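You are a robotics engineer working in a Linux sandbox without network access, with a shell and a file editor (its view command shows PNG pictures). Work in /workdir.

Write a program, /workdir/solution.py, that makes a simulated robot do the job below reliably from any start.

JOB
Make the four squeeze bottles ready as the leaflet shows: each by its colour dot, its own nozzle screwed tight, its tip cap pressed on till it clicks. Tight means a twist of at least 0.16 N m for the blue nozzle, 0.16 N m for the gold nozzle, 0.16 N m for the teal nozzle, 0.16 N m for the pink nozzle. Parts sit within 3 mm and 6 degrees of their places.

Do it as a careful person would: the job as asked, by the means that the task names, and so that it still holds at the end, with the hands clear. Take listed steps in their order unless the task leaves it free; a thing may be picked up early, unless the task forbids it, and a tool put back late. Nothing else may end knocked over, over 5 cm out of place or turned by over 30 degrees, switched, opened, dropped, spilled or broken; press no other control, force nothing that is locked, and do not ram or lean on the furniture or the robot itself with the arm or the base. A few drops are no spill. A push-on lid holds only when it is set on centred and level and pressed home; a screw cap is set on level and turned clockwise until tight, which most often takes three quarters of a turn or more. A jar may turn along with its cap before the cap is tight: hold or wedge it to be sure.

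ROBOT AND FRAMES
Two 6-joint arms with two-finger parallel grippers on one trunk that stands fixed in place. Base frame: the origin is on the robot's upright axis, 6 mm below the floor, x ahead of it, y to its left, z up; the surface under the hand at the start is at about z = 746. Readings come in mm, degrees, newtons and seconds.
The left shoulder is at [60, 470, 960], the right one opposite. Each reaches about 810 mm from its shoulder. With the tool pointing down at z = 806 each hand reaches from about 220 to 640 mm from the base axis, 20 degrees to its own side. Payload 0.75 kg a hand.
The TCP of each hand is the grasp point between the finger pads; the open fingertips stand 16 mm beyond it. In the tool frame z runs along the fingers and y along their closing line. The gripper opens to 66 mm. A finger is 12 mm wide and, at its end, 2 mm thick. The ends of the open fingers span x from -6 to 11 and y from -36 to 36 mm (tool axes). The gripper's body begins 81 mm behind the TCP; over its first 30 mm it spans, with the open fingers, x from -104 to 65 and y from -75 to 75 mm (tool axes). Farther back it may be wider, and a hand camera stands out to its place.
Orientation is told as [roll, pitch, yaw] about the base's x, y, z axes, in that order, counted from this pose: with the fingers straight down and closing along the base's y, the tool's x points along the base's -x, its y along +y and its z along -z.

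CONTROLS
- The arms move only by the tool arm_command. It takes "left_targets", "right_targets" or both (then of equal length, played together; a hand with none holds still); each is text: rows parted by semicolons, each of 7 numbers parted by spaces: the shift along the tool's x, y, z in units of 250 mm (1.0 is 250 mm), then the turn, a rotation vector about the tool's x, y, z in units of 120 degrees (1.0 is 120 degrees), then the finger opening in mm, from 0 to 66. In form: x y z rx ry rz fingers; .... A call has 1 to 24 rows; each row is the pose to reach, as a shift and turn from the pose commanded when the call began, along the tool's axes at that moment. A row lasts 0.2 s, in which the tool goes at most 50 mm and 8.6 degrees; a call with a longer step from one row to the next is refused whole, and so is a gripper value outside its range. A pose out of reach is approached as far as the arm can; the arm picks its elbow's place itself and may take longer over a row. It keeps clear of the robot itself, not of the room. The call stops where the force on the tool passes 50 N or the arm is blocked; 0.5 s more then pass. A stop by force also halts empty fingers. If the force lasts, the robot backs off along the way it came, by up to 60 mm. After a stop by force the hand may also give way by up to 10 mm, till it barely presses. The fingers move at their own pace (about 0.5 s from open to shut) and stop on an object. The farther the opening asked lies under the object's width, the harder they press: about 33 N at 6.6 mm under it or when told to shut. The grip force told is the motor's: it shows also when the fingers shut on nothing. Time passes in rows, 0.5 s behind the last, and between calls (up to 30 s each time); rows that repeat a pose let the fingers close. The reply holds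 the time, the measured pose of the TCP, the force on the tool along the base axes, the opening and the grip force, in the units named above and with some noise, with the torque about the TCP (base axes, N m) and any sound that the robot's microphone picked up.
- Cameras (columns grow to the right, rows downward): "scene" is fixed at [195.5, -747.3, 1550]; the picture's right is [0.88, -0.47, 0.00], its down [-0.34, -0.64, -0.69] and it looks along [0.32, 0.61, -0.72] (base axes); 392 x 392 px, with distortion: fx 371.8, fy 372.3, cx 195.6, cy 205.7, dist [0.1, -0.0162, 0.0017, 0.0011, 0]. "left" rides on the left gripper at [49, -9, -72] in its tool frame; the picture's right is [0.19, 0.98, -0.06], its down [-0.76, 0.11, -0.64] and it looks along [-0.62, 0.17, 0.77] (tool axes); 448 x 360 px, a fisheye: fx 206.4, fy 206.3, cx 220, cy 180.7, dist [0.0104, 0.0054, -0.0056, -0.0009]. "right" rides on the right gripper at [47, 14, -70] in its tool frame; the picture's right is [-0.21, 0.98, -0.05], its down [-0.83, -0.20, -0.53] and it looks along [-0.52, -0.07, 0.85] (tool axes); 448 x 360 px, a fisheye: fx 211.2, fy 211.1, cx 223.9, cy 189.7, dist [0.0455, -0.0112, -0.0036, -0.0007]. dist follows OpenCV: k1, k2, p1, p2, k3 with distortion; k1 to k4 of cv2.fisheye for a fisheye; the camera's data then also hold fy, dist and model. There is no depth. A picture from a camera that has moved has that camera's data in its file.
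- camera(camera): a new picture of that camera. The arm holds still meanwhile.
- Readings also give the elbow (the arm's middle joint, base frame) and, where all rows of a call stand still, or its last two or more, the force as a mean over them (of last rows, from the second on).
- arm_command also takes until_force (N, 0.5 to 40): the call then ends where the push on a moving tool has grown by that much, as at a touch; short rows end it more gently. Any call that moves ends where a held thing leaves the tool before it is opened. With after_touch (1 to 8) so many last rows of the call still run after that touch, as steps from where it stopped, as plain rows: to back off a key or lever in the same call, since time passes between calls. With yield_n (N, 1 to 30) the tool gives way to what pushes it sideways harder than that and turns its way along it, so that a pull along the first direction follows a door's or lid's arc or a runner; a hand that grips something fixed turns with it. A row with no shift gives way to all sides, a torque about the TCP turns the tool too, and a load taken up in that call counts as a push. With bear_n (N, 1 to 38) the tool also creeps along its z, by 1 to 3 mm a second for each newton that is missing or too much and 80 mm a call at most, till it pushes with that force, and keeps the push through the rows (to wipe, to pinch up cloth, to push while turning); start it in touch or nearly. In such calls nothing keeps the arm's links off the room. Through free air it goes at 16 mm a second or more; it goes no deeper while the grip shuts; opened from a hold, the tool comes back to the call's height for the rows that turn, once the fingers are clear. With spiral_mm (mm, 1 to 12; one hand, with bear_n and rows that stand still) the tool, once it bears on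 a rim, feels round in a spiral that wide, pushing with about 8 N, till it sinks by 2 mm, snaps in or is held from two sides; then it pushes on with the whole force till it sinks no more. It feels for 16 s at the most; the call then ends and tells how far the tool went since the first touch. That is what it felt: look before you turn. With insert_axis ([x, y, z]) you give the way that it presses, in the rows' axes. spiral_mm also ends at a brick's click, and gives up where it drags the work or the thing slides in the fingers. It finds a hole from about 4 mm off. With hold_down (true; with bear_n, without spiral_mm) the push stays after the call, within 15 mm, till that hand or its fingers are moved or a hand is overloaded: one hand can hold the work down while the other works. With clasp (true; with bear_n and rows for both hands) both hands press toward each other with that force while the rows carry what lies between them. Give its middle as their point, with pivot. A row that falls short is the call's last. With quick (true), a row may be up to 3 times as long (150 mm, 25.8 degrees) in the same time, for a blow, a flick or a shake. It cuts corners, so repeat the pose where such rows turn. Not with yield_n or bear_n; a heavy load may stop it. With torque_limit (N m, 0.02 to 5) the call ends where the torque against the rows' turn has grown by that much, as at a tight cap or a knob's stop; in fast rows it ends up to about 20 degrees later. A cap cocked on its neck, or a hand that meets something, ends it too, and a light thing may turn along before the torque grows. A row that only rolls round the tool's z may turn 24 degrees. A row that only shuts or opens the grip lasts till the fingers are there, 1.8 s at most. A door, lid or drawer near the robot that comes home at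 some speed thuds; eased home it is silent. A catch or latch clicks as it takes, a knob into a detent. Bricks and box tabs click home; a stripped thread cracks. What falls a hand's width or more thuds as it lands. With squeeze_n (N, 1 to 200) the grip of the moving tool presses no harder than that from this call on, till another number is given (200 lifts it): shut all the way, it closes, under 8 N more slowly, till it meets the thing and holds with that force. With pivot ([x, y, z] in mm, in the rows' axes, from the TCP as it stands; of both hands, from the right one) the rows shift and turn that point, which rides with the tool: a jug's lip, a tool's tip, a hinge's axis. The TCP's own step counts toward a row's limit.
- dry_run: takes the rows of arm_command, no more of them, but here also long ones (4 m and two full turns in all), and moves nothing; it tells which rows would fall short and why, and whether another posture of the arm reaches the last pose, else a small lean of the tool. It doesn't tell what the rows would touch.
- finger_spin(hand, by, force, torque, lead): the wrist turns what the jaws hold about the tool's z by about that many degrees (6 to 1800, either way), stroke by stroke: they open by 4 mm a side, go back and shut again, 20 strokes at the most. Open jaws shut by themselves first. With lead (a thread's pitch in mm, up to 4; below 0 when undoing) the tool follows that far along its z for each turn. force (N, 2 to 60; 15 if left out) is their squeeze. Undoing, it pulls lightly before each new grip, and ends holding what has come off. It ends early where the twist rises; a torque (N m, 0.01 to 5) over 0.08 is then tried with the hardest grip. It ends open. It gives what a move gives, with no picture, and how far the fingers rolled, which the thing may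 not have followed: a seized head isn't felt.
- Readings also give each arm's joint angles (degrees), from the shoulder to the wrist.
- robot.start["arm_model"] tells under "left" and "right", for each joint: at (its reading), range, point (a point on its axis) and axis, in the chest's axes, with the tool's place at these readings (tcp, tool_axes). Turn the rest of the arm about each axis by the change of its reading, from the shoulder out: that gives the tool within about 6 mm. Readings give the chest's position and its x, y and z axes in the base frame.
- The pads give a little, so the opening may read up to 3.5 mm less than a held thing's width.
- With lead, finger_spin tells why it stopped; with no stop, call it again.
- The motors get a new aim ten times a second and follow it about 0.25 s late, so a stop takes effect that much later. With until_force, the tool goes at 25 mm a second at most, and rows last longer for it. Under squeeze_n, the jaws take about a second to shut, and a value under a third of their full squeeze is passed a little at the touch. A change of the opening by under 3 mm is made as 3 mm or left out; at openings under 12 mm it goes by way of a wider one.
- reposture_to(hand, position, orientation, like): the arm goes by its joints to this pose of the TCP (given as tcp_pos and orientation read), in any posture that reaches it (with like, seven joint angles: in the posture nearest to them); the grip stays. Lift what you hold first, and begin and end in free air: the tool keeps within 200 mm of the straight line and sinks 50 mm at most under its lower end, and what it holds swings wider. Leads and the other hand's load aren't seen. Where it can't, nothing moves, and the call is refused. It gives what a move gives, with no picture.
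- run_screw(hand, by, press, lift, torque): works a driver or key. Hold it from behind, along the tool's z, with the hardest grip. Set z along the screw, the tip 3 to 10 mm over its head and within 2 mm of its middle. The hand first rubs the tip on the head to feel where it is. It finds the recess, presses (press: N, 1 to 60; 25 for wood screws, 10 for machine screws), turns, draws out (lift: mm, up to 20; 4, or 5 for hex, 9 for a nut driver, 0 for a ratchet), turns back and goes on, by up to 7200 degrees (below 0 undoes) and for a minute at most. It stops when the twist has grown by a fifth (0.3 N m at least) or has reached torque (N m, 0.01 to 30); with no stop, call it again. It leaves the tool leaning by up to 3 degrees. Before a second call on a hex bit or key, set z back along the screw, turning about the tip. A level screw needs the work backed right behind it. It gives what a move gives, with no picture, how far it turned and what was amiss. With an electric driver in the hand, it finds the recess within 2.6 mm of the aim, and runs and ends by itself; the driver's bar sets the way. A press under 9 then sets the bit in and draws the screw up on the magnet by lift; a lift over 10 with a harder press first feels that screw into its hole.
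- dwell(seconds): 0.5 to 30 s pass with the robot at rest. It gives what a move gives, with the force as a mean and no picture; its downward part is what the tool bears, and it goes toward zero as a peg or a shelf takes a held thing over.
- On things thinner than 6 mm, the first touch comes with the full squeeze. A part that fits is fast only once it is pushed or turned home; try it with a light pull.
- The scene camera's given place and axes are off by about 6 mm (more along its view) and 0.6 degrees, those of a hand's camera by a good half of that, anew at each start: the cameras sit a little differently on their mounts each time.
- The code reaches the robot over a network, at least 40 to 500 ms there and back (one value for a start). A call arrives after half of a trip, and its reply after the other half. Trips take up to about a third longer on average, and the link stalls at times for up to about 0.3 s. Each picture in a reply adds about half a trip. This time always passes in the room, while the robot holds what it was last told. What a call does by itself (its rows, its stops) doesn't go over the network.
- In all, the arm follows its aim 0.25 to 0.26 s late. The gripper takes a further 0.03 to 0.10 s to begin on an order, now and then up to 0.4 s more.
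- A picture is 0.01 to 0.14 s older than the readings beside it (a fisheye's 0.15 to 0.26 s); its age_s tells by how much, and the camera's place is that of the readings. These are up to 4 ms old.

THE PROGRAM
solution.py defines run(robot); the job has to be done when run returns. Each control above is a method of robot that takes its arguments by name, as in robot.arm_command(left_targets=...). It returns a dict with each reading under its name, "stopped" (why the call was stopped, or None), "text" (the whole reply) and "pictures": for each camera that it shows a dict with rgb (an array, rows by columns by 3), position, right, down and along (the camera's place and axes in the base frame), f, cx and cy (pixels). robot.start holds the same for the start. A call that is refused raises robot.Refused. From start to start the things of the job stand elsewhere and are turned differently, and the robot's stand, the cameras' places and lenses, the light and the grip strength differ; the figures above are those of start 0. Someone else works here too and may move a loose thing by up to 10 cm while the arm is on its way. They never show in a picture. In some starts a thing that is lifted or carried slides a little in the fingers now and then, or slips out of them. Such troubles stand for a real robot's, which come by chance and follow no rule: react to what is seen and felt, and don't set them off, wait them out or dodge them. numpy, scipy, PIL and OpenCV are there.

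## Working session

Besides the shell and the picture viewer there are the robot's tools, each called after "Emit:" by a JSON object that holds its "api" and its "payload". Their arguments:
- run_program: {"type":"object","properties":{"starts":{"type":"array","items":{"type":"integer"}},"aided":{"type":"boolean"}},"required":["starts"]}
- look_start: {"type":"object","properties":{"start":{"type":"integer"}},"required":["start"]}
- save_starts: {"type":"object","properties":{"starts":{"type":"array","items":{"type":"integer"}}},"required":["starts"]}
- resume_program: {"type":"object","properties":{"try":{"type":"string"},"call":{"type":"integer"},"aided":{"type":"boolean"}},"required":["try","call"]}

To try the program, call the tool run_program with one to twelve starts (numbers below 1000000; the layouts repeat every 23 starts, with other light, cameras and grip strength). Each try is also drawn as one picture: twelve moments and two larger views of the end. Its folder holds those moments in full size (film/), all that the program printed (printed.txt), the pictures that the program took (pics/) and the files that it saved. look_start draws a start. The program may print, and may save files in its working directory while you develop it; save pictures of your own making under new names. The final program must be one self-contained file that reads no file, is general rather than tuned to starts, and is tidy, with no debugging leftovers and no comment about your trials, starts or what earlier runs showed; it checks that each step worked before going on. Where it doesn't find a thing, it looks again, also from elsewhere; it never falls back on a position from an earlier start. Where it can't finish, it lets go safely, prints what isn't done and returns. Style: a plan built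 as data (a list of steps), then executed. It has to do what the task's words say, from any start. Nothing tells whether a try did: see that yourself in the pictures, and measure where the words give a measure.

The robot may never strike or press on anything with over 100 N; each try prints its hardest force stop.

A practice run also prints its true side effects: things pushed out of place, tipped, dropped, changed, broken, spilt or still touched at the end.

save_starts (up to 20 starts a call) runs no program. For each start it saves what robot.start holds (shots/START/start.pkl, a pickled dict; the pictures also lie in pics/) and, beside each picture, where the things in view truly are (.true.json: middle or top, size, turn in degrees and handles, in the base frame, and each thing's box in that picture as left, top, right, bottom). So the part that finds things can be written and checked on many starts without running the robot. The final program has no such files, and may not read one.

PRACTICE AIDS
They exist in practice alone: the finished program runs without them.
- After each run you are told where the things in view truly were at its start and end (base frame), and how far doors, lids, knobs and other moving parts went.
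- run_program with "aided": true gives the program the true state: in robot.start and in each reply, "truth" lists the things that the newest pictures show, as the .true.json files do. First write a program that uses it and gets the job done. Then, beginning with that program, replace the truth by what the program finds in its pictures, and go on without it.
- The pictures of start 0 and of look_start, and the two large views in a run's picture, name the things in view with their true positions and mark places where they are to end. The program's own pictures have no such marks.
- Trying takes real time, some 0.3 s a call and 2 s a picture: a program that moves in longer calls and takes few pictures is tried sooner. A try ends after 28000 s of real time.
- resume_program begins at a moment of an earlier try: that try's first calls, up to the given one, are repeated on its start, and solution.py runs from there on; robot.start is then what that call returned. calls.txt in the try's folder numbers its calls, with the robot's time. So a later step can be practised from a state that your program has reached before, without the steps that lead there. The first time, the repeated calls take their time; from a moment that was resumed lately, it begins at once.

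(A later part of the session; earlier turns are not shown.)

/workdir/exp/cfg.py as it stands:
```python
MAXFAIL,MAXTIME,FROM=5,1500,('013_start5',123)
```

```bash
cd /workdir && wc -l src/*.py && cat build.sh dev.sh
```

```text
  121 src/p1_geometry.py
   70 src/p2_kinematics.py
  177 src/p3_views.py
  128 src/p4_holder.py
  269 src/p5_parts.py
  194 src/p6_arm.py
  206 src/p7_scene.py
  189 src/p8_looking.py
  111 src/p9_planning.py
  203 src/pa_work.py
   62 src/pb_plan.py
 1730 total
#!/bin/bash
# build.sh [extra files appended after the program]
cd /workdir; cat src/p*.py "$@" > solution.py; python3 -m py_compile solution.py
#!/bin/bash
# dev.sh [maxfail] [maxtime] [run call]: build with tracing
cd /workdir; echo "MAXFAIL,MAXTIME,FROM=${1:-8},${2:-2400},$( [ -n "$3" ] && echo "('$3',$4)" || echo None)" > exp/cfg.py; ./build.sh exp/dev.py exp/hook.py exp/cfg.py
```

```bash
cd /workdir && cat src/p1*.py src/p2*.py src/p3*.py
```

```text
"""Readies four squeeze bottles: each into its pocket, nozzle screwed tight, tip cap clicked on.

The hands first calibrate themselves on the holder and survey the table. The job is then a list of
steps; every step looks for its part, carries it (with regrasps or a change of hands where reach or
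the part's attitude call for it), fits it and checks the result. Units are mm, degrees and newtons.
"""
import itertools
from dataclasses import dataclass, field
from functools import cached_property

import cv2
import numpy as np
from scipy.spatial import ConvexHull
from scipy.spatial.transform import Rotation

HANDS = ("left", "right")
COLOURS = ("pink", "teal", "gold", "blue")
UP = np.array([0.0, 0.0, 1.0])


class Setback(Exception):
    """A step did not work out; it may be tried again."""


# ------------------------------------------------------------------------------------------------
# Geometry. Poses are 4 x 4 matrices; all helpers also take stacks of them.
# ------------------------------------------------------------------------------------------------

def norm(v):
    return np.linalg.norm(v, axis=-1)


def unit(v):
    return v / (norm(v)[..., None] + 1e-12)


def turn(vector):
    vector = np.asarray(vector, float)
    matrices = Rotation.from_rotvec(vector.reshape(-1, 3), degrees=True).as_matrix()
    return matrices.reshape(vector.shape[:-1] + (3, 3))


def turn_vector(matrix):
    return Rotation.from_matrix(matrix.reshape(-1, 3, 3)).as_rotvec(degrees=True).reshape(matrix.shape[:-1])


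def about(axis, angle):
    """The rotation about the axis "x", "y" or "z"."""
    k = "xyz".index(axis)
    i, j = (k + 1) % 3, (k + 2) % 3
    angle = np.radians(angle)
    matrix = np.zeros(np.shape(angle) + (3, 3))
    matrix[..., k, k] = 1
    matrix[..., i, i] = matrix[..., j, j] = np.cos(angle)
    matrix[..., j, i] = np.sin(angle)
    matrix[..., i, j] = -np.sin(angle)
    return matrix


def frame(position=(0, 0, 0), rotation=np.eye(3)):
    position = np.asarray(position, float)
    pose = np.zeros(np.broadcast_shapes(position.shape[:-1], rotation.shape[:-2]) + (4, 4))
    pose[..., :3, :3], pose[..., :3, 3], pose[..., 3, 3] = rotation, position, 1
    return pose


def place(pose):
    return pose[..., :3, 3]


def axes(pose):
    return pose[..., :3, :3]


def inverse(pose):
    back = axes(pose).swapaxes(-1, -2)
    return frame(-(back @ place(pose)[..., None])[..., 0], back)


def carry(pose, points):
    """Rows of points from the pose's frame into the frame that the pose is given in."""
    return np.asarray(points, float) @ axes(pose).swapaxes(-1, -2) + place(pose)[..., None, :]


def shifted(pose, shift):
    return frame(place(pose) + shift, axes(pose))


def nudged(pose, change):
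    """The pose shifted by change[:3] and turned by change[3:] about its own origin."""
    return frame(place(pose) + change[..., :3], turn(change[..., 3:]) @ axes(pose))


def gap(pose, other):
    """The nudge that takes other to pose."""
    return np.concatenate([place(pose) - place(other), turn_vector(axes(pose) @ axes(other).swapaxes(-1, -2))], -1)


def heading(v):
    return np.degrees(np.arctan2(v[..., 1], v[..., 0]))


def lean(pose):
    """The angle between the pose's z axis and straight up."""
    return np.degrees(np.arccos(np.clip(pose[..., 2, 2], -1, 1)))


def wrap(angle, period=360):
    return (angle + period / 2) % period - period / 2


def tool_axes(azimuth, tilt, roll=0):
    """The tool pointing down, rolled about itself, then with its fingers swung towards the azimuth."""
    return about("z", azimuth) @ about("y", np.negative(tilt)) @ about("z", roll) @ about("y", 180)


def grid(*values):
    """All combinations of the values, one to a row."""
    return np.stack(np.meshgrid(*values, indexing="ij"), -1).reshape(-1, len(values)).astype(float)


# ------------------------------------------------------------------------------------------------
# Kinematics
# ------------------------------------------------------------------------------------------------

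UPPER_ARM, FOREARM, HAND_LENGTH, ELBOW_CRANK = 305.85, 300.0, 199.7, 11.23

# What the readings miss, and how large each part is expected to be.
ERROR_SIZES = np.concatenate([
    [0.4, 0.3, 0.4, 1.5, 1.5, 1.5],      # zero of each joint
    [0.3, 0.3, 0.3, 0.4, 0.4, 0.3],      # drift of each joint per radian
    [0.3, 0.3, 0.3, 0.3],                # sag of shoulder, elbow, forearm and wrist
    [3.0, 3.0, 3.0, 0.5, 0.5, 0.5],      # place of the arm on the trunk
    [3.0, 3.0, 4.0, 0.35, 0.35, 0.35],   # place of the camera on the hand
])


class Kinematics:
    """One arm's geometry, with what calibration has learnt about its errors."""

    def __init__(self, shoulder, camera_mount):
        self.shoulder, self.camera_mount = np.array(shoulder, float), camera_mount
        self.errors = np.zeros(len(ERROR_SIZES))

    def links(self, q):
        """The poses of elbow, wrist and tool."""
        waist = about("z", q[..., 0])
        elbow = self.shoulder + UPPER_ARM * (waist @ about("y", q[..., 1] + ELBOW_CRANK))[..., 2]
        forearm = waist @ about("y", q[..., 1] + q[..., 2])
        wrist = frame(elbow + FOREARM * forearm[..., 2], forearm @ about("z", q[..., 3]))
        tool = axes(wrist) @ about("y", q[..., 4]) @ about("z", q[..., 5])
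        return frame(elbow, forearm), wrist, frame(place(wrist) + HAND_LENGTH * tool[..., 2], tool)

    def read_pose(self, q):
        return self.links(q)[2]

    def read_joints(self, pose):
        """The joints at which the robot would read this pose; NaN where it is out of reach."""
        wrist = place(pose) - HAND_LENGTH * pose[..., :3, 2] - self.shoulder
        cosine = (norm(wrist) ** 2 - UPPER_ARM ** 2 - FOREARM ** 2) / (2 * UPPER_ARM * FOREARM)
        bend = np.arccos(np.where(np.abs(cosine) < 1.01, np.clip(cosine, -1, 1), np.nan))
        raised = (np.arctan2(norm(wrist[..., :2]), wrist[..., 2])
                  - np.arctan2(FOREARM * np.sin(bend), UPPER_ARM + FOREARM * np.cos(bend)))
        waist, raised, bend = heading(wrist), np.degrees(raised), np.degrees(bend)
        rest = (about("z", waist) @ about("y", raised + bend)).swapaxes(-1, -2) @ axes(pose)
        return np.stack([waist, raised - ELBOW_CRANK, bend + ELBOW_CRANK, heading(rest[..., 2]), lean(rest),
                         heading(rest[..., 2, :] * [-1, 1, 1])], -1)

    def true_pose(self, q, errors=None):
        errors = self.errors if errors is None else errors
        elbow, wrist, tool = self.links(q)
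        mass = place(wrist) + 100 * tool[..., :3, 2]
        hinges = [(self.shoulder, elbow[..., :3, 1], 500), (place(elbow), elbow[..., :3, 1], 300),
                  (place(wrist), wrist[..., :3, 2], 100), (place(wrist), wrist[..., :3, 1], 100)]
        load = np.stack([np.cross(mass - at, axis)[..., 2] / lever for at, axis, lever in hinges], -1)
        q = q + errors[..., 0:6] + errors[..., 6:12] * np.radians(q - [0, 30, 70, 0, 60, 0])
        q[..., 1:5] += errors[..., 12:16] * load
        base = frame(self.shoulder)
        return nudged(base, errors[..., 16:22]) @ inverse(base) @ self.read_pose(q)

    def true_mount(self, errors=None):
        return nudged(self.camera_mount, (self.errors if errors is None else errors)[..., 22:28])

    def joints_for(self, pose):
        """The joint readings at which the tool truly has this pose."""
        q = self.read_joints(pose)
        for _ in range(2):
            q = self.read_joints(pose @ inverse(self.true_pose(q)) @ self.read_pose(q))
        return q


# ------------------------------------------------------------------------------------------------
# Pictures
# ------------------------------------------------------------------------------------------------

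# Cross sections of a finger: tool z, its span in x, and its span in y outward from the pad's tip.
FINGER = np.array([[16, -3, 6.5, 0, 1.5], [-30, -22, 16, 3.5, 23], [-42, -29, 26, 4.5, 27], [-76, -27, 22, 6, 28]])
FINGER_LEVELS = (16, 11, 5, -2, -10, -20, -30, -42, -53, -64, -76)


def finger_rings(opening, side, levels):
    """Points round a finger at each of the levels along the tool's z."""
    sections = np.stack([np.interp(levels, FINGER[::-1, 0], column) for column in FINGER[::-1].T], -1)
    return np.array([grid(np.linspace(x0, x1, 4), side * (opening / 2 + np.array([y0, y1])), [z]) for z, x0, x1, y0, y1 in sections])


def camera_pose(picture):
    rotation = np.array([picture["right"], picture["down"], picture["along"]], float).T
    return frame(picture["position"], turn(turn_vector(rotation)))


def sample(image, pixels, smooth=cv2.INTER_LINEAR):
    pixels = np.asarray(pixels, np.float32)
    flat = pixels.ndim == 2
    values = cv2.remap(image, pixels[None] if flat else pixels, None, smooth)
    return values[0] if flat else values


def fill(mask, pixels, value=1):
    """Paints the convex hull of the pixels."""
    hull = cv2.convexHull(np.clip(pixels, -4000, 4000).astype(np.float32))
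    cv2.fillConvexPoly(mask, np.round(hull * 16).astype(np.int32), value, shift=4)


class View:
    """A picture from a hand's fisheye camera, with the state of the hand when it was taken."""

    def __init__(self, picture, kinematics, joints, opening):
        self.kinematics, self.joints, self.opening = kinematics, joints, opening
        self.focal = np.array([picture["f"], picture["fy"]])
        self.centre = np.array([picture["cx"], picture["cy"]])
        self.lens = np.r_[np.asarray(picture["dist"], float)[::-1], 1]
        self.raw = np.asarray(picture["rgb"], np.uint8)
        self.rgb = cv2.GaussianBlur(self.raw.astype(np.float32), (0, 0), 0.7)
        self.locate()

    def locate(self):
        """Works out where the camera was, and which pixels the fingers and the lens leave free."""
        self.tool = self.kinematics.true_pose(self.joints)
        self.pose = self.tool @ self.kinematics.true_mount()
        hidden = np.zeros(self.raw.shape[:2], np.uint8)
        for side in (-1, 1):
            rings = self.project(carry(self.tool, finger_rings(self.opening, side, FINGER_LEVELS)))
            for pair in zip(rings, rings[1:]):
                fill(hidden, np.vstack(pair))
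        self.fingers = hidden
        rows, columns = np.indices(hidden.shape)
        off_axis = np.hypot(columns - self.centre[0], rows - self.centre[1])
        radii = off_axis.astype(int).ravel()
        lit = np.bincount(radii, self.rgb.max(2).ravel() > 25) / np.maximum(np.bincount(radii), 1)
        hidden = hidden | (off_axis > np.flatnonzero(lit > 0.2).max() - 2)
        self.free = 1 - cv2.dilate(hidden, np.ones((5, 5)), borderType=cv2.BORDER_CONSTANT, borderValue=1)

    @cached_property
    def tints(self):
        """For each colour, how strongly each pixel has it, whatever the light and the colour cast."""
        pixels = self.rgb[::4, ::4][self.free[::4, ::4] > 0]
        brightest = pixels.max(1)
        grey = pixels[(pixels.min(1) > 0.78 * brightest) & (brightest > 70) & (brightest < 245)]
        cast = np.median(grey / grey.mean(1, keepdims=True), 0) if len(grey) > 100 else 1
        r, g, b = cv2.split(self.rgb / np.float32(cast))
        top, low = np.maximum(np.maximum(r, g), b) + 12, np.minimum(np.minimum(r, g), b)
        tints = {"blue": (b - np.maximum(r, g)) / top,
                 "teal": (np.minimum(g, 1.15 * b) - r) / top,
                 "pink": np.minimum(r - g, 3 * (b - g)) / top,
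                 "gold": np.minimum(np.minimum(r, g) - b, 4 * g - 1.7 * r) / (g + 12),
                 "white": 0.5 * low / top + low / 300}
        return {name: np.maximum(tint, 0) for name, tint in tints.items()}

    def project(self, points):
        local = (points - place(self.pose)) @ axes(self.pose)
        off = np.hypot(local[..., 0], local[..., 1]) + 1e-9
        angle = np.arctan2(off, local[..., 2])
        bent = angle * np.polyval(self.lens, np.minimum(angle, 1.4) ** 2)
        return local[..., :2] * (bent / off)[..., None] * self.focal + self.centre

    def rays(self, pixels):
        flat = (np.asarray(pixels, float) - self.centre) / self.focal
        angle = bent = norm(flat)
        for _ in range(6):
            angle = bent / np.polyval(self.lens, np.minimum(angle, 1.4) ** 2)
        return np.concatenate([unit(flat) * np.sin(angle)[..., None], np.cos(angle)[..., None]], -1) @ axes(self.pose).T

    def on_level(self, pixels, height):
        """Where the pixels' rays meet a level plane; very far off for rays that do not."""
        rays = self.rays(pixels)
        return place(self.pose) + rays * ((height - self.pose[2, 3]) / np.minimum(rays[..., 2], -1e-3))[..., None]

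    def sees(self, points, mask=None):
        return sample(self.free if mask is None else mask, self.project(points), cv2.INTER_NEAREST) > 0

    def across(self, spot, shift, angle):
        """A spread for fits to this view alone, which hardly tells how far away the spot is."""
        ray = unit(spot - place(self.pose))
        spread = np.diag([shift] * 3 + [angle] * 3).astype(float)
        spread[:3, :3] -= (shift - 0.15) * np.outer(ray, ray)
        return spread

    def without(self, clouds):
        """The free pixels, less those that the hulls of the point clouds cover."""
        mask = self.free.copy()
        for points in clouds:
            ahead = unit(points - place(self.pose)) @ self.pose[:3, 2] > 0.1
            if ahead.sum() > 2:
                fill(mask, self.project(points[ahead]), 0)
        return mask


@dataclass
class Fit:
    """A shape's pose as fitted to edges."""
    pose: np.ndarray
    information: np.ndarray
    hits: float      # edge points that lie where the shape puts them
    tried: int       # edge points that were in sight

    @property
    def quality(self):
        return self.hits / (self.tried + 4)


def find_edges(shape, pose, view, reach, free):
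    """Searches across the shape's outline; gives its points, the edges found, their normals and weights."""
    points, outward, along, kinds = shape.outline(carry(inverse(pose), [place(view.pose)])[0])
    pixels, outer, onward = view.project(carry(pose, np.stack([points, points + 0.1 * outward, points + 0.1 * along])))
    normals = unit((onward - pixels)[:, ::-1] * [1, -1])
    normals *= np.sign(np.sum(normals * (outer - pixels), 1))[:, None]
    steps = np.arange(-reach - 2.5, reach + 2.6, 0.5)
    lines = pixels[:, None] + steps[:, None] * normals[:, None]
    clear = sample(free, lines, cv2.INTER_NEAREST) > 0
    middle = len(steps) // 2
    in_sight = clear[:, middle - 2:middle + 3].all(1)
    slope, merit = shape.edge_signal(view, lines, kinds)
    best = 1 + (merit * slope * clear[:, 4:-4])[:, 1:-1].argmax(1)
    rows = np.arange(len(best))
    for _ in range(2):
        best = np.clip(best + np.stack([slope[rows, best + k] for k in (-1, 0, 1)]).argmax(0) - 1, 1, slope.shape[1] - 2)
    before, peak, after = (slope[rows, best + k] for k in (-1, 0, 1))
    offset = steps[best + 4] + 0.25 * np.clip((before - after) / np.minimum(before - 2 * peak + after, -1e-6), -2, 2)
    weight = np.clip(peak * merit[rows, best] / 6 - 0.4, 0, 1) * (peak >= np.maximum(before, after))
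    return tuple(a[in_sight] for a in (points, pixels + offset[:, None] * normals, normals, weight))


def fit_shape(shape, pose, views, spread, reaches=(4, 3, 2, 1.5), masks=None, expected=None):
    """Moves the shape onto its edges in the views.

    spread holds the directions (columns, as nudges) in which the pose may leave the expected one,
    each as long as is usual; six numbers stand for the base axes.
    """
    spread = np.diag(spread) if np.ndim(spread) == 1 else spread
    prior = np.linalg.inv(spread @ spread.T)
    expected = pose if expected is None else expected
    masks = masks or [view.free for view in views]
    trials = np.vstack([np.zeros(6), 0.01 * np.eye(6)])
    for reach in reaches:
        edges = [find_edges(shape, pose, view, reach, mask) for view, mask in zip(views, masks)]
        found = np.concatenate([weight for *_, weight in edges])
        for tolerance in (reach, reach / 2, reach / 3.5):
            poses = nudged(pose, trials)
            misses = np.hstack([np.sum((view.project(carry(poses, points)) - pixels) * normals, -1)
                                for view, (points, pixels, normals, _) in zip(views, edges)])
            slopes = (misses[1:] - misses[0]) / 0.01
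            weight = found / (1 + (misses[0] / tolerance) ** 2) ** 2 / 0.4 ** 2
            information = slopes * weight @ slopes.T
            pose = nudged(pose, -np.linalg.solve(information + prior, slopes * weight @ misses[0] + prior @ gap(pose, expected)))
    return Fit(pose, information, np.sum(found * np.exp(-(misses[0] / 0.8) ** 2)), len(found))
```

```bash
cd /workdir && cat src/p4*.py src/p5*.py
```

```text
# ------------------------------------------------------------------------------------------------
# The holder, which is also the target that the hands calibrate on
# ------------------------------------------------------------------------------------------------

USUAL_TABLE, USUAL_SCALE = 742.0, 0.97


class HolderShape:
    """The holder's top face: four square pockets in a row along x, and a colour dot beside each."""

    # How the colour changes on the way out of a pocket.
    BRIGHTER = np.array([0.7, 0.6, 0.4])

    def __init__(self, scale):
        self.scale = scale
        row = 66 * (np.arange(4) - 1.5)
        self.pockets, self.dots = scale * grid(row, [8], [0]), scale * grid(row, [-30], [0])
        self.pocket_half, self.dot_radius, self.depth = 20.65 * scale, 9.5 * scale, 28 * scale
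        self.half, self.height = scale * np.array([135, 45, 0]), 40 * scale
        parts = [self._border(centre, np.array([self.pocket_half] * 2 + [0]), 6, 0) for centre in self.pockets]
        parts.append(self._border(np.zeros(3), self.half, 12, 1))
        around = about("z", np.arange(0, 360, 30))
        parts += [(dot + self.dot_radius * around[..., 0], around[..., 0], around[..., 1], np.ones(len(around)))
                  for dot in self.dots]
        self._outline = [np.concatenate(column) for column in zip(*parts)]

    @staticmethod
    def _border(centre, half, count, kind):
        sides = about("z", np.repeat([0, 90, 180, 270], count))
        steps = np.tile(np.linspace(-0.8, 0.8, count), 4)[:, None]
        return centre + half * (sides[..., 0] + steps * sides[..., 1]), sides[..., 0], sides[..., 1], np.full(4 * count, kind)

    def outline(self, eye):
        return self._outline

    def edge_signal(self, view, lines, kinds):
        colours = sample(view.rgb, lines, cv2.INTER_CUBIC)
        change = colours[:, 5:-3] - colours[:, 3:-5]
        slope = np.where(kinds[:, None] == 0, change @ self.BRIGHTER, norm(change))
        return slope, np.ones_like(slope)


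def search_holder(view, shape, height):
    """Finds the holder anywhere in a view, as four dark squares in a row in wood."""
    cell = 3
    xs, ys = np.arange(200, 900, cell), np.arange(-600, 600, cell)
    spots = grid(xs, ys, [height]).reshape(len(xs), len(ys), 3)
    flat, seen = sample(view.rgb, view.project(spots)) + 1, view.sees(spots)
    red = np.log(flat[..., 0] + 10)
    wood = (seen & (flat[..., 0] > 1.2 * flat[..., 2])).astype(np.float32)
    inner = cv2.blur(red, (8, 8))
    around = [np.round(10.5 * about("z", angle)[:2, 0]).astype(int) for angle in range(0, 360, 30)]
    rim = np.sort([np.roll(cv2.blur(red, (2, 2)), step, (0, 1)) for step in around], 0)[2]
    dark = np.clip(rim - inner, 0, 1) * np.mean([np.roll(wood, step, (0, 1)) for step in around], 0) ** 2 * seen
    dark = cv2.GaussianBlur(dark, (0, 0), 1.5)
    peaks = np.argwhere((dark == cv2.dilate(dark, np.ones((11, 11)))) & (dark > 0.08))
    rows = []
    for a, b in itertools.combinations(peaks, 2):
        if 155 < cell * norm(b - a) < 235:
            values = dark[tuple(np.round(np.linspace(a, b, 7)).astype(int).T)]
            rows.append((values[::2].min() - values[1::2].max(), spots[tuple(a)], spots[tuple(b)]))
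    fits = []
    for strength, a, b in sorted(rows, key=lambda row: -row[0])[:2]:
        if strength < 0.05:
            break
        eye = place(view.pose)
        middle = eye + ((a + b) / 2 - eye) * np.ptp(shape.pockets[:, 0]) / norm(b - a)
        for way in (b - a, a - b):
            guess = frame(middle, about("z", heading(way))) @ frame(-shape.pockets.mean(0))
            fits.append(fit_shape(shape, guess, [view], [20, 20, 20, 4, 4, 4], reaches=(4, 4, 3, 2, 1.5)))
    best = max(fits, key=lambda fit: fit.hits, default=None)
    return best if best and best.quality > 0.72 and best.hits > 100 else None


class Calibration:
    """Solves for the holder's pose and size and both arms' errors from all sightings of the holder."""

    def __init__(self, kinematics):
        self.kinematics, self.sightings = kinematics, []
        self.shape, self.pose = HolderShape(USUAL_SCALE), None

    @property
    def table(self):
        return USUAL_TABLE if self.pose is None else self.pose[2, 3] - self.shape.height

    def add(self, view, fit):
        lever = np.eye(6)
        lever[:3, 3:] = np.radians(np.cross(place(fit.pose) - place(view.pose), np.eye(3)))
        jitter = lever * [0.3, 0.3, 0.3, 0.08, 0.08, 0.08]
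        doubt = np.linalg.inv(fit.information + 1e-4 * np.eye(6)) + jitter @ jitter.T
        seen = inverse(view.pose) @ fit.pose
        self.sightings.append((view.kinematics, view.joints, frame(place(seen) / self.shape.scale, axes(seen)),
                               np.linalg.inv(np.linalg.cholesky(doubt))))
        if self.pose is None:
            self.pose = frame(place(fit.pose), about("z", heading(fit.pose[:3, 0])))
        self.solve()

    def _misses(self, unknowns):
        holder = frame(unknowns[:, None, :3], about("z", unknowns[:, None, 3]))
        misses = []
        for kinematics, errors in zip(self.kinematics, np.split(unknowns[:, None, 5:], 2, -1)):
            own = [sighting[1:] for sighting in self.sightings if sighting[0] is kinematics]
            if own:
                joints, seen, trust = map(np.array, zip(*own))
                errors = errors * ERROR_SIZES
                found = (kinematics.true_pose(joints, errors) @ kinematics.true_mount(errors)
                         @ frame(place(seen) * unknowns[:, None, 4:5] / 100, axes(seen)))
                misses.append((trust @ gap(found, holder)[..., None])[..., 0])
        return np.concatenate(misses, 1)

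    def solve(self):
        unknowns = np.concatenate([place(self.pose), [heading(self.pose[:3, 0]), 100 * self.shape.scale],
                                   *(kinematics.errors / ERROR_SIZES for kinematics in self.kinematics)])
        count = len(unknowns)
        usual, pull = np.zeros(count), np.ones(count)
        usual[4], pull[:5] = 100 * USUAL_SCALE, [0, 0, 0, 0, 0.1]
        for _ in range(3):
            misses = self._misses(unknowns + np.vstack([np.zeros(count), 0.01 * np.eye(count)]))
            weight = np.repeat(1 / (1 + (norm(misses[0]) / 6) ** 2), 6)
            misses = misses.reshape(count + 1, -1)
            slopes = (misses[1:] - misses[0]) / 0.01
            unknowns -= np.linalg.solve(slopes * weight @ slopes.T + np.diag(pull),
                                        slopes * weight @ misses[0] + pull * (unknowns - usual))
        self.pose, self.shape = frame(unknowns[:3], about("z", unknowns[3])), HolderShape(unknowns[4] / 100)
        for kinematics, errors in zip(self.kinematics, np.split(unknowns[5:], 2)):
            kinematics.errors = errors * ERROR_SIZES


# ------------------------------------------------------------------------------------------------
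# The loose parts. A part's z axis points up when it is fitted; its origin is the middle of its
# coloured body.
# ------------------------------------------------------------------------------------------------

@dataclass
class Block:
    """A box, with the edges along its z axis rounded, that stands for a thing to keep clear of."""
    pose: np.ndarray
    half: np.ndarray
    rounding: float = 3.0

    def cloud(self, count=2):
        return carry(self.pose, self.half * grid(*[np.linspace(-1, 1, count)] * 3))

    def distance(self, points):
        x, y, end = np.moveaxis(np.abs((points - place(self.pose)) @ axes(self.pose)) - self.half, -1, 0)
        side = np.hypot(np.maximum(x + self.rounding, 0), np.maximum(y + self.rounding, 0)) - self.rounding
        return np.where((side > 0) & (end > 0), np.hypot(side, end), np.maximum(side, end))


class Piece:
    """A convex piece of one colour."""

    def __init__(self, corners, colour):
        self.corners, self.colour = corners, colour
        self.middle = corners.mean(0)
        self.faces = np.unique(ConvexHull(corners).equations.round(5), axis=0)

    def block(self, pose):
        low, high = self.corners.min(0), self.corners.max(0)
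        rounding = (np.sqrt(2) * high[0] - norm(self.corners[:, :2]).max()) / (np.sqrt(2) - 1)
        return Block(pose @ frame((low + high) / 2), (high - low) / 2, rounding)

    def outline(self, eye):
        forward = unit(self.middle - eye)
        across = np.linalg.svd(forward[None])[2][1:]
        offsets = self.corners - eye
        flat = offsets @ across.T / np.maximum(offsets @ forward, 1)[:, None]
        loop = self.corners[cv2.convexHull(flat.astype(np.float32) * 100, returnPoints=False)[:, 0]]
        sides = np.roll(loop, -1, 0) - loop
        lengths = norm(sides @ across.T) + 1e-9
        ends = np.cumsum(lengths)
        marks = np.linspace(0, ends[-1], int(np.clip(ends[-1] / 1.3, 16, 100)), endpoint=False)
        side = np.searchsorted(ends, marks, side="right")
        points = loop[side] + sides[side] * (1 - (ends[side] - marks) / lengths[side])[:, None]
        return points, unit(points - self.middle), unit(sides[side])

    def met_at(self, eye, points):
        """How far along the way from the eye to each point the piece is met; infinite if it is not."""
        speed = (points - eye) @ self.faces[:, :3].T + 1e-12
        times = -(self.faces[:, :3] @ eye + self.faces[:, 3]) / speed
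        enters, leaves = np.where(speed < 0, times, 0).max(1), np.where(speed > 0, times, np.inf).min(1)
        return np.where(enters < leaves, enters, np.inf)


class Solid:
    """A shape made of convex pieces, among other pieces that may hide some of its outline."""

    def __init__(self, pieces, among=()):
        self.pieces, self.among = pieces, list(among)
        self.corners = np.vstack([piece.corners for piece in pieces])

    def outline(self, eye):
        outlines = []
        for index, piece in enumerate(self.pieces):
            points, outward, along = piece.outline(eye)
            shown = np.ones(len(points), bool)
            for other in self.pieces + self.among:
                if other is not piece:
                    met = other.met_at(eye, points + 0.4 * outward)
                    shown &= met == np.inf if other.colour == piece.colour else met > 1
            outlines.append((points[shown], outward[shown], along[shown], np.full(shown.sum(), index)))
        return [np.concatenate(column) for column in zip(*outlines)]

    def edge_signal(self, view, lines, kinds):
        colours = sample(view.rgb, lines, cv2.INTER_CUBIC)
        tint = np.choose(kinds[:, None], [sample(view.tints[piece.colour], lines) for piece in self.pieces])
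        return norm(colours[:, 5:-3] - colours[:, 3:-5]), np.clip((tint[:, :-8] - tint[:, 8:]) / 0.2, 0, 1)


def lathe(profile):
    """The corners of a round piece, from (radius, height) pairs."""
    spokes = about("z", np.arange(0, 360, 11.25))[..., 0]
    return np.vstack([radius * spokes + height * UP for radius, height in profile])


def rounded_box(half, radius):
    ball = unit(grid([0, 1], [0, 1], [0, 1])[1:])
    return np.vstack([signs * (np.array(half) - radius + radius * ball) for signs in grid([-1, 1], [-1, 1], [-1, 1])])


@dataclass
class Grasp:
    grip: np.ndarray     # the part's pose in the tool's frame
    width: float
    cost: float = 0.0
    fitting_cost: float = 0.0

    @property
    def opening(self):
        return self.width + 14


def across_axis(pitch, height, overreach, spin=0):
    """A grip across a part's axis at that height. At pitch 0 the fingers come from the part's top."""
    return frame([1.7, 0, FINGER[0, 0] - overreach], about("y", 180 + pitch) @ about("z", spin)) @ frame(-height * UP)


class Part:
    """A loose part. The sizes are those of a set whose holder is 280 mm long."""

    NAME = ""
    BODY, WHITE = [], []           # corners of the coloured and of the white pieces
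    RESTS = ()                     # the leans at which it can lie on the table
    SPINS = range(0, 360, 10)      # turns about its axis that make no difference
    SEAT = 0.0                     # its height over what it goes on: the holder's top, the bottle, the nozzle
    ENTRY = 0.0                    # how far it sinks from the rim to its seat
    SQUEEZE = 200

    def __init__(self, colour, scale):
        self.colour, self.scale = colour, scale
        self.shape = Solid([Piece(scale * corners, colour) for corners in self.BODY]
                           + [Piece(scale * corners, "white") for corners in self.WHITE])
        self.body = self.shape.pieces[0].corners
        self.radius = self.body[:, 0].max()
        self.foot, self.top = self.shape.corners[:, 2].min(), self.shape.corners[:, 2].max()
        self.round = len(self.SPINS) > 4
        self.pose = None
        self.seated, self.fast = False, False      # whether it is on its seat; whether tight or clicked there

    def __str__(self):
        return f"{self.colour} {self.NAME}"

    def resting(self, spot, rotation):
        """The pose in which its lowest point is level with the spot."""
        return frame(spot - (rotation[..., 2, :] @ self.shape.corners.T).min(-1)[..., None] * UP, rotation)

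    def at_rest(self, pose):
        """The pose with its lean set to that of a rest, if it is close to one."""
        change = min(np.subtract(self.RESTS, lean(pose)), key=abs)
        return nudged(pose, np.r_[0, 0, 0, unit(np.cross(UP, pose[:3, 2])) * change * (abs(change) < 75 / self.radius)])

    def floor(self, pose):
        return carry(pose, self.shape.corners)[:, 2].min()

    def balls(self):
        """Balls (x, y, z, radius) along its axis that cover it."""
        return grid([0], [0], np.linspace(self.foot + 0.6 * self.radius, self.top - 0.6 * self.radius, 5), [1.3 * self.radius])

    def alike(self, pose):
        """The poses that cannot be told from this one."""
        if self.round:
            pose = frame(place(pose), about("z", heading(pose[:3, 2])) @ about("y", lean(pose)))
        return pose @ frame(rotation=about("z", self.SPINS))

    def nearest_alike(self, pose, other):
        """Of the poses that cannot be told from this one, the one nearest to the other."""
        relative = axes(pose).T @ axes(other)
        spin = np.degrees(np.arctan2(relative[1, 0] - relative[0, 1], relative[0, 0] + relative[1, 1]))
        return pose @ frame(rotation=about("z", spin if self.round else 90 * round(spin / 90)))


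PITCHES = np.arange(-140, 141, 10)


class Bottle(Part):
    NAME, RESTS, SPINS = "bottle", (0, 90), range(0, 360, 90)
    SEAT, ENTRY, SQUEEZE = 12.2, 28.0, 18
    BODY = [rounded_box([19.8, 19.8, 40.2], 4.9), lathe([(16, 40.2), (11, 45.4)])]
    WHITE = [lathe([(11.2, 45.4), (11.2, 56.5)])]

    @cached_property
    def grasps(self):
        by_body = [Grasp(across_axis(pitch, 28 * self.scale, 14), 2 * self.radius, abs(pitch) / 40, -min(pitch, 0) / 20)
                   for pitch in PITCHES]
        by_neck = [Grasp(across_axis(pitch, 51 * self.scale, 5 - abs(pitch) / 25, spin), 22.4 * self.scale, 8 + abs(pitch) / 20, 30)
                   for pitch in (-45, -30, 30, 45, 55, 65) for spin in range(0, 90, 15)]
        return by_body + by_neck


class Nozzle(Part):
    NAME, RESTS = "nozzle", (0, 90, 114)
    SEAT, ENTRY = 57.9, 6.8
    THREAD, LEAD = 6.0, 3.0      # how far it sinks as it is screwed on: in all, and in one turn
    BODY = [lathe([(14.85, -8.2), (14.85, 8.2)])]
    WHITE = [lathe([(9.1, 8.2), (6.2, 22.6)]), lathe([(3.5, 22.6), (3.5, 34.2), (2.7, 35.2)])]

    @cached_property
    def grasps(self):
        by_collar = [Grasp(across_axis(pitch, 0, 7.5), 2 * self.radius, 0, abs(pitch + 15) / 12) for pitch in PITCHES]
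        by_edge = [Grasp(frame([1.7, 0, FINGER[0, 0] + 10 * self.scale], about("x", side)), 16.4 * self.scale, 20, np.inf)
                   for side in (-90, 90)]
        return by_collar + by_edge


class Cap(Part):
    NAME, RESTS = "tip cap", (0, 90, 180)
    SEAT, ENTRY = 33.0, 12.6
    BODY = [lathe([(6.45, -10.4), (6.45, 7.3), (4.5, 10.4)])]

    @cached_property
    def grasps(self):
        cosine, sine = np.abs(about("z", PITCHES)[:, :2, 0].T)
        overreach = np.where(sine > 0.4, np.minimum((self.radius - 0.8 - 4.8 * cosine) / (sine + 1e-6), 6), 6)
        return [Grasp(across_axis(pitch, 0, over), 2 * self.radius, 6 / over, abs(pitch + 15) / 12)
                for pitch, over in zip(PITCHES, overreach)]


KINDS = (Bottle, Nozzle, Cap)


def patches(view, colour):
    """The hulls of the patches of a colour, at several strengths, each with its middle."""
    tint = view.tints[colour] * view.free
    for level in (0.3, 0.45, 0.6, 0.72) if colour == "gold" else (0.12, 0.3):
        mask = cv2.morphologyEx((tint > level).astype(np.uint8), cv2.MORPH_CLOSE, np.ones((3, 3)))
        for contour in cv2.findContours(mask, cv2.RETR_EXTERNAL, cv2.CHAIN_APPROX_SIMPLE)[0]:
            hull = cv2.convexHull(contour).astype(np.float32)
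            moments = cv2.moments(hull)
            if moments["m00"] > 12:
                yield hull, np.array([moments["m10"], moments["m01"]]) / moments["m00"]


def overlap(hull, pixels):
    """How well the hull of the pixels matches a hull, from 0 to 1."""
    other = cv2.convexHull(pixels.astype(np.float32))
    common = cv2.intersectConvexConvex(hull, other)[0]
    return common / (cv2.contourArea(hull) + cv2.contourArea(other) - common + 1e-6)


def leads(part, views, masks, level, allowed):
    """Where patches of its colour suggest that the part lies: for each such place, its likeliest poses."""
    attitudes = np.vstack([grid(range(0, 360, 15) if rest % 180 else [0] if part.round else range(0, 90, 15), [rest])
                           for rest in part.RESTS])
    poses = part.resting(level * UP, about("z", attitudes[:, 0]) @ about("y", attitudes[:, 1]))
    hints = []
    for view, mask in zip(views, masks):
        for hull, middle in patches(view, part.colour):
            spots = view.on_level(middle, poses[:, 2, 3])
            width = np.sqrt(cv2.contourArea(hull)) * norm(spots[0] - place(view.pose)) / view.focal[0]
            if 0.9 < width / part.radius < 4.5 and mask[int(middle[1]), int(middle[0])] and allowed(spots[0]):
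                merits = np.array([overlap(hull, pixels) for pixels in view.project(carry(frame(spots, axes(poses)), part.body))])
                hints.append((merits, spots, view))
    groups = []
    for merits, spots, view in sorted((hint for hint in hints if hint[0].max() > 0.45), key=lambda hint: -hint[0].max()):
        for centre, group in groups:
            if norm(spots - centre).min() < 10 + part.radius:
                group.setdefault(view, (merits ** 4, spots))
                break
        else:
            groups.append((spots[merits.argmax()], {view: (merits ** 4, spots)}))
    found = []
    for _, group in groups:
        merits, spots = map(np.array, zip(*group.values()))
        spots = np.sum(spots * merits[..., None], 0) / merits.sum(0)[:, None]
        found.append((merits.sum(0).max(), frame(spots, axes(poses))[np.argsort(-merits.sum(0))]))
    return [likely for _, likely in sorted(found, key=lambda lead: -lead[0])]


def distinct(poses, count):
    """The first few poses whose axes point different ways."""
    kept = []
    for pose in poses:
        if all(pose[:3, 2] @ other[:3, 2] < 0.8 for other in kept):
            kept.append(pose)
    return kept[:count]
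```

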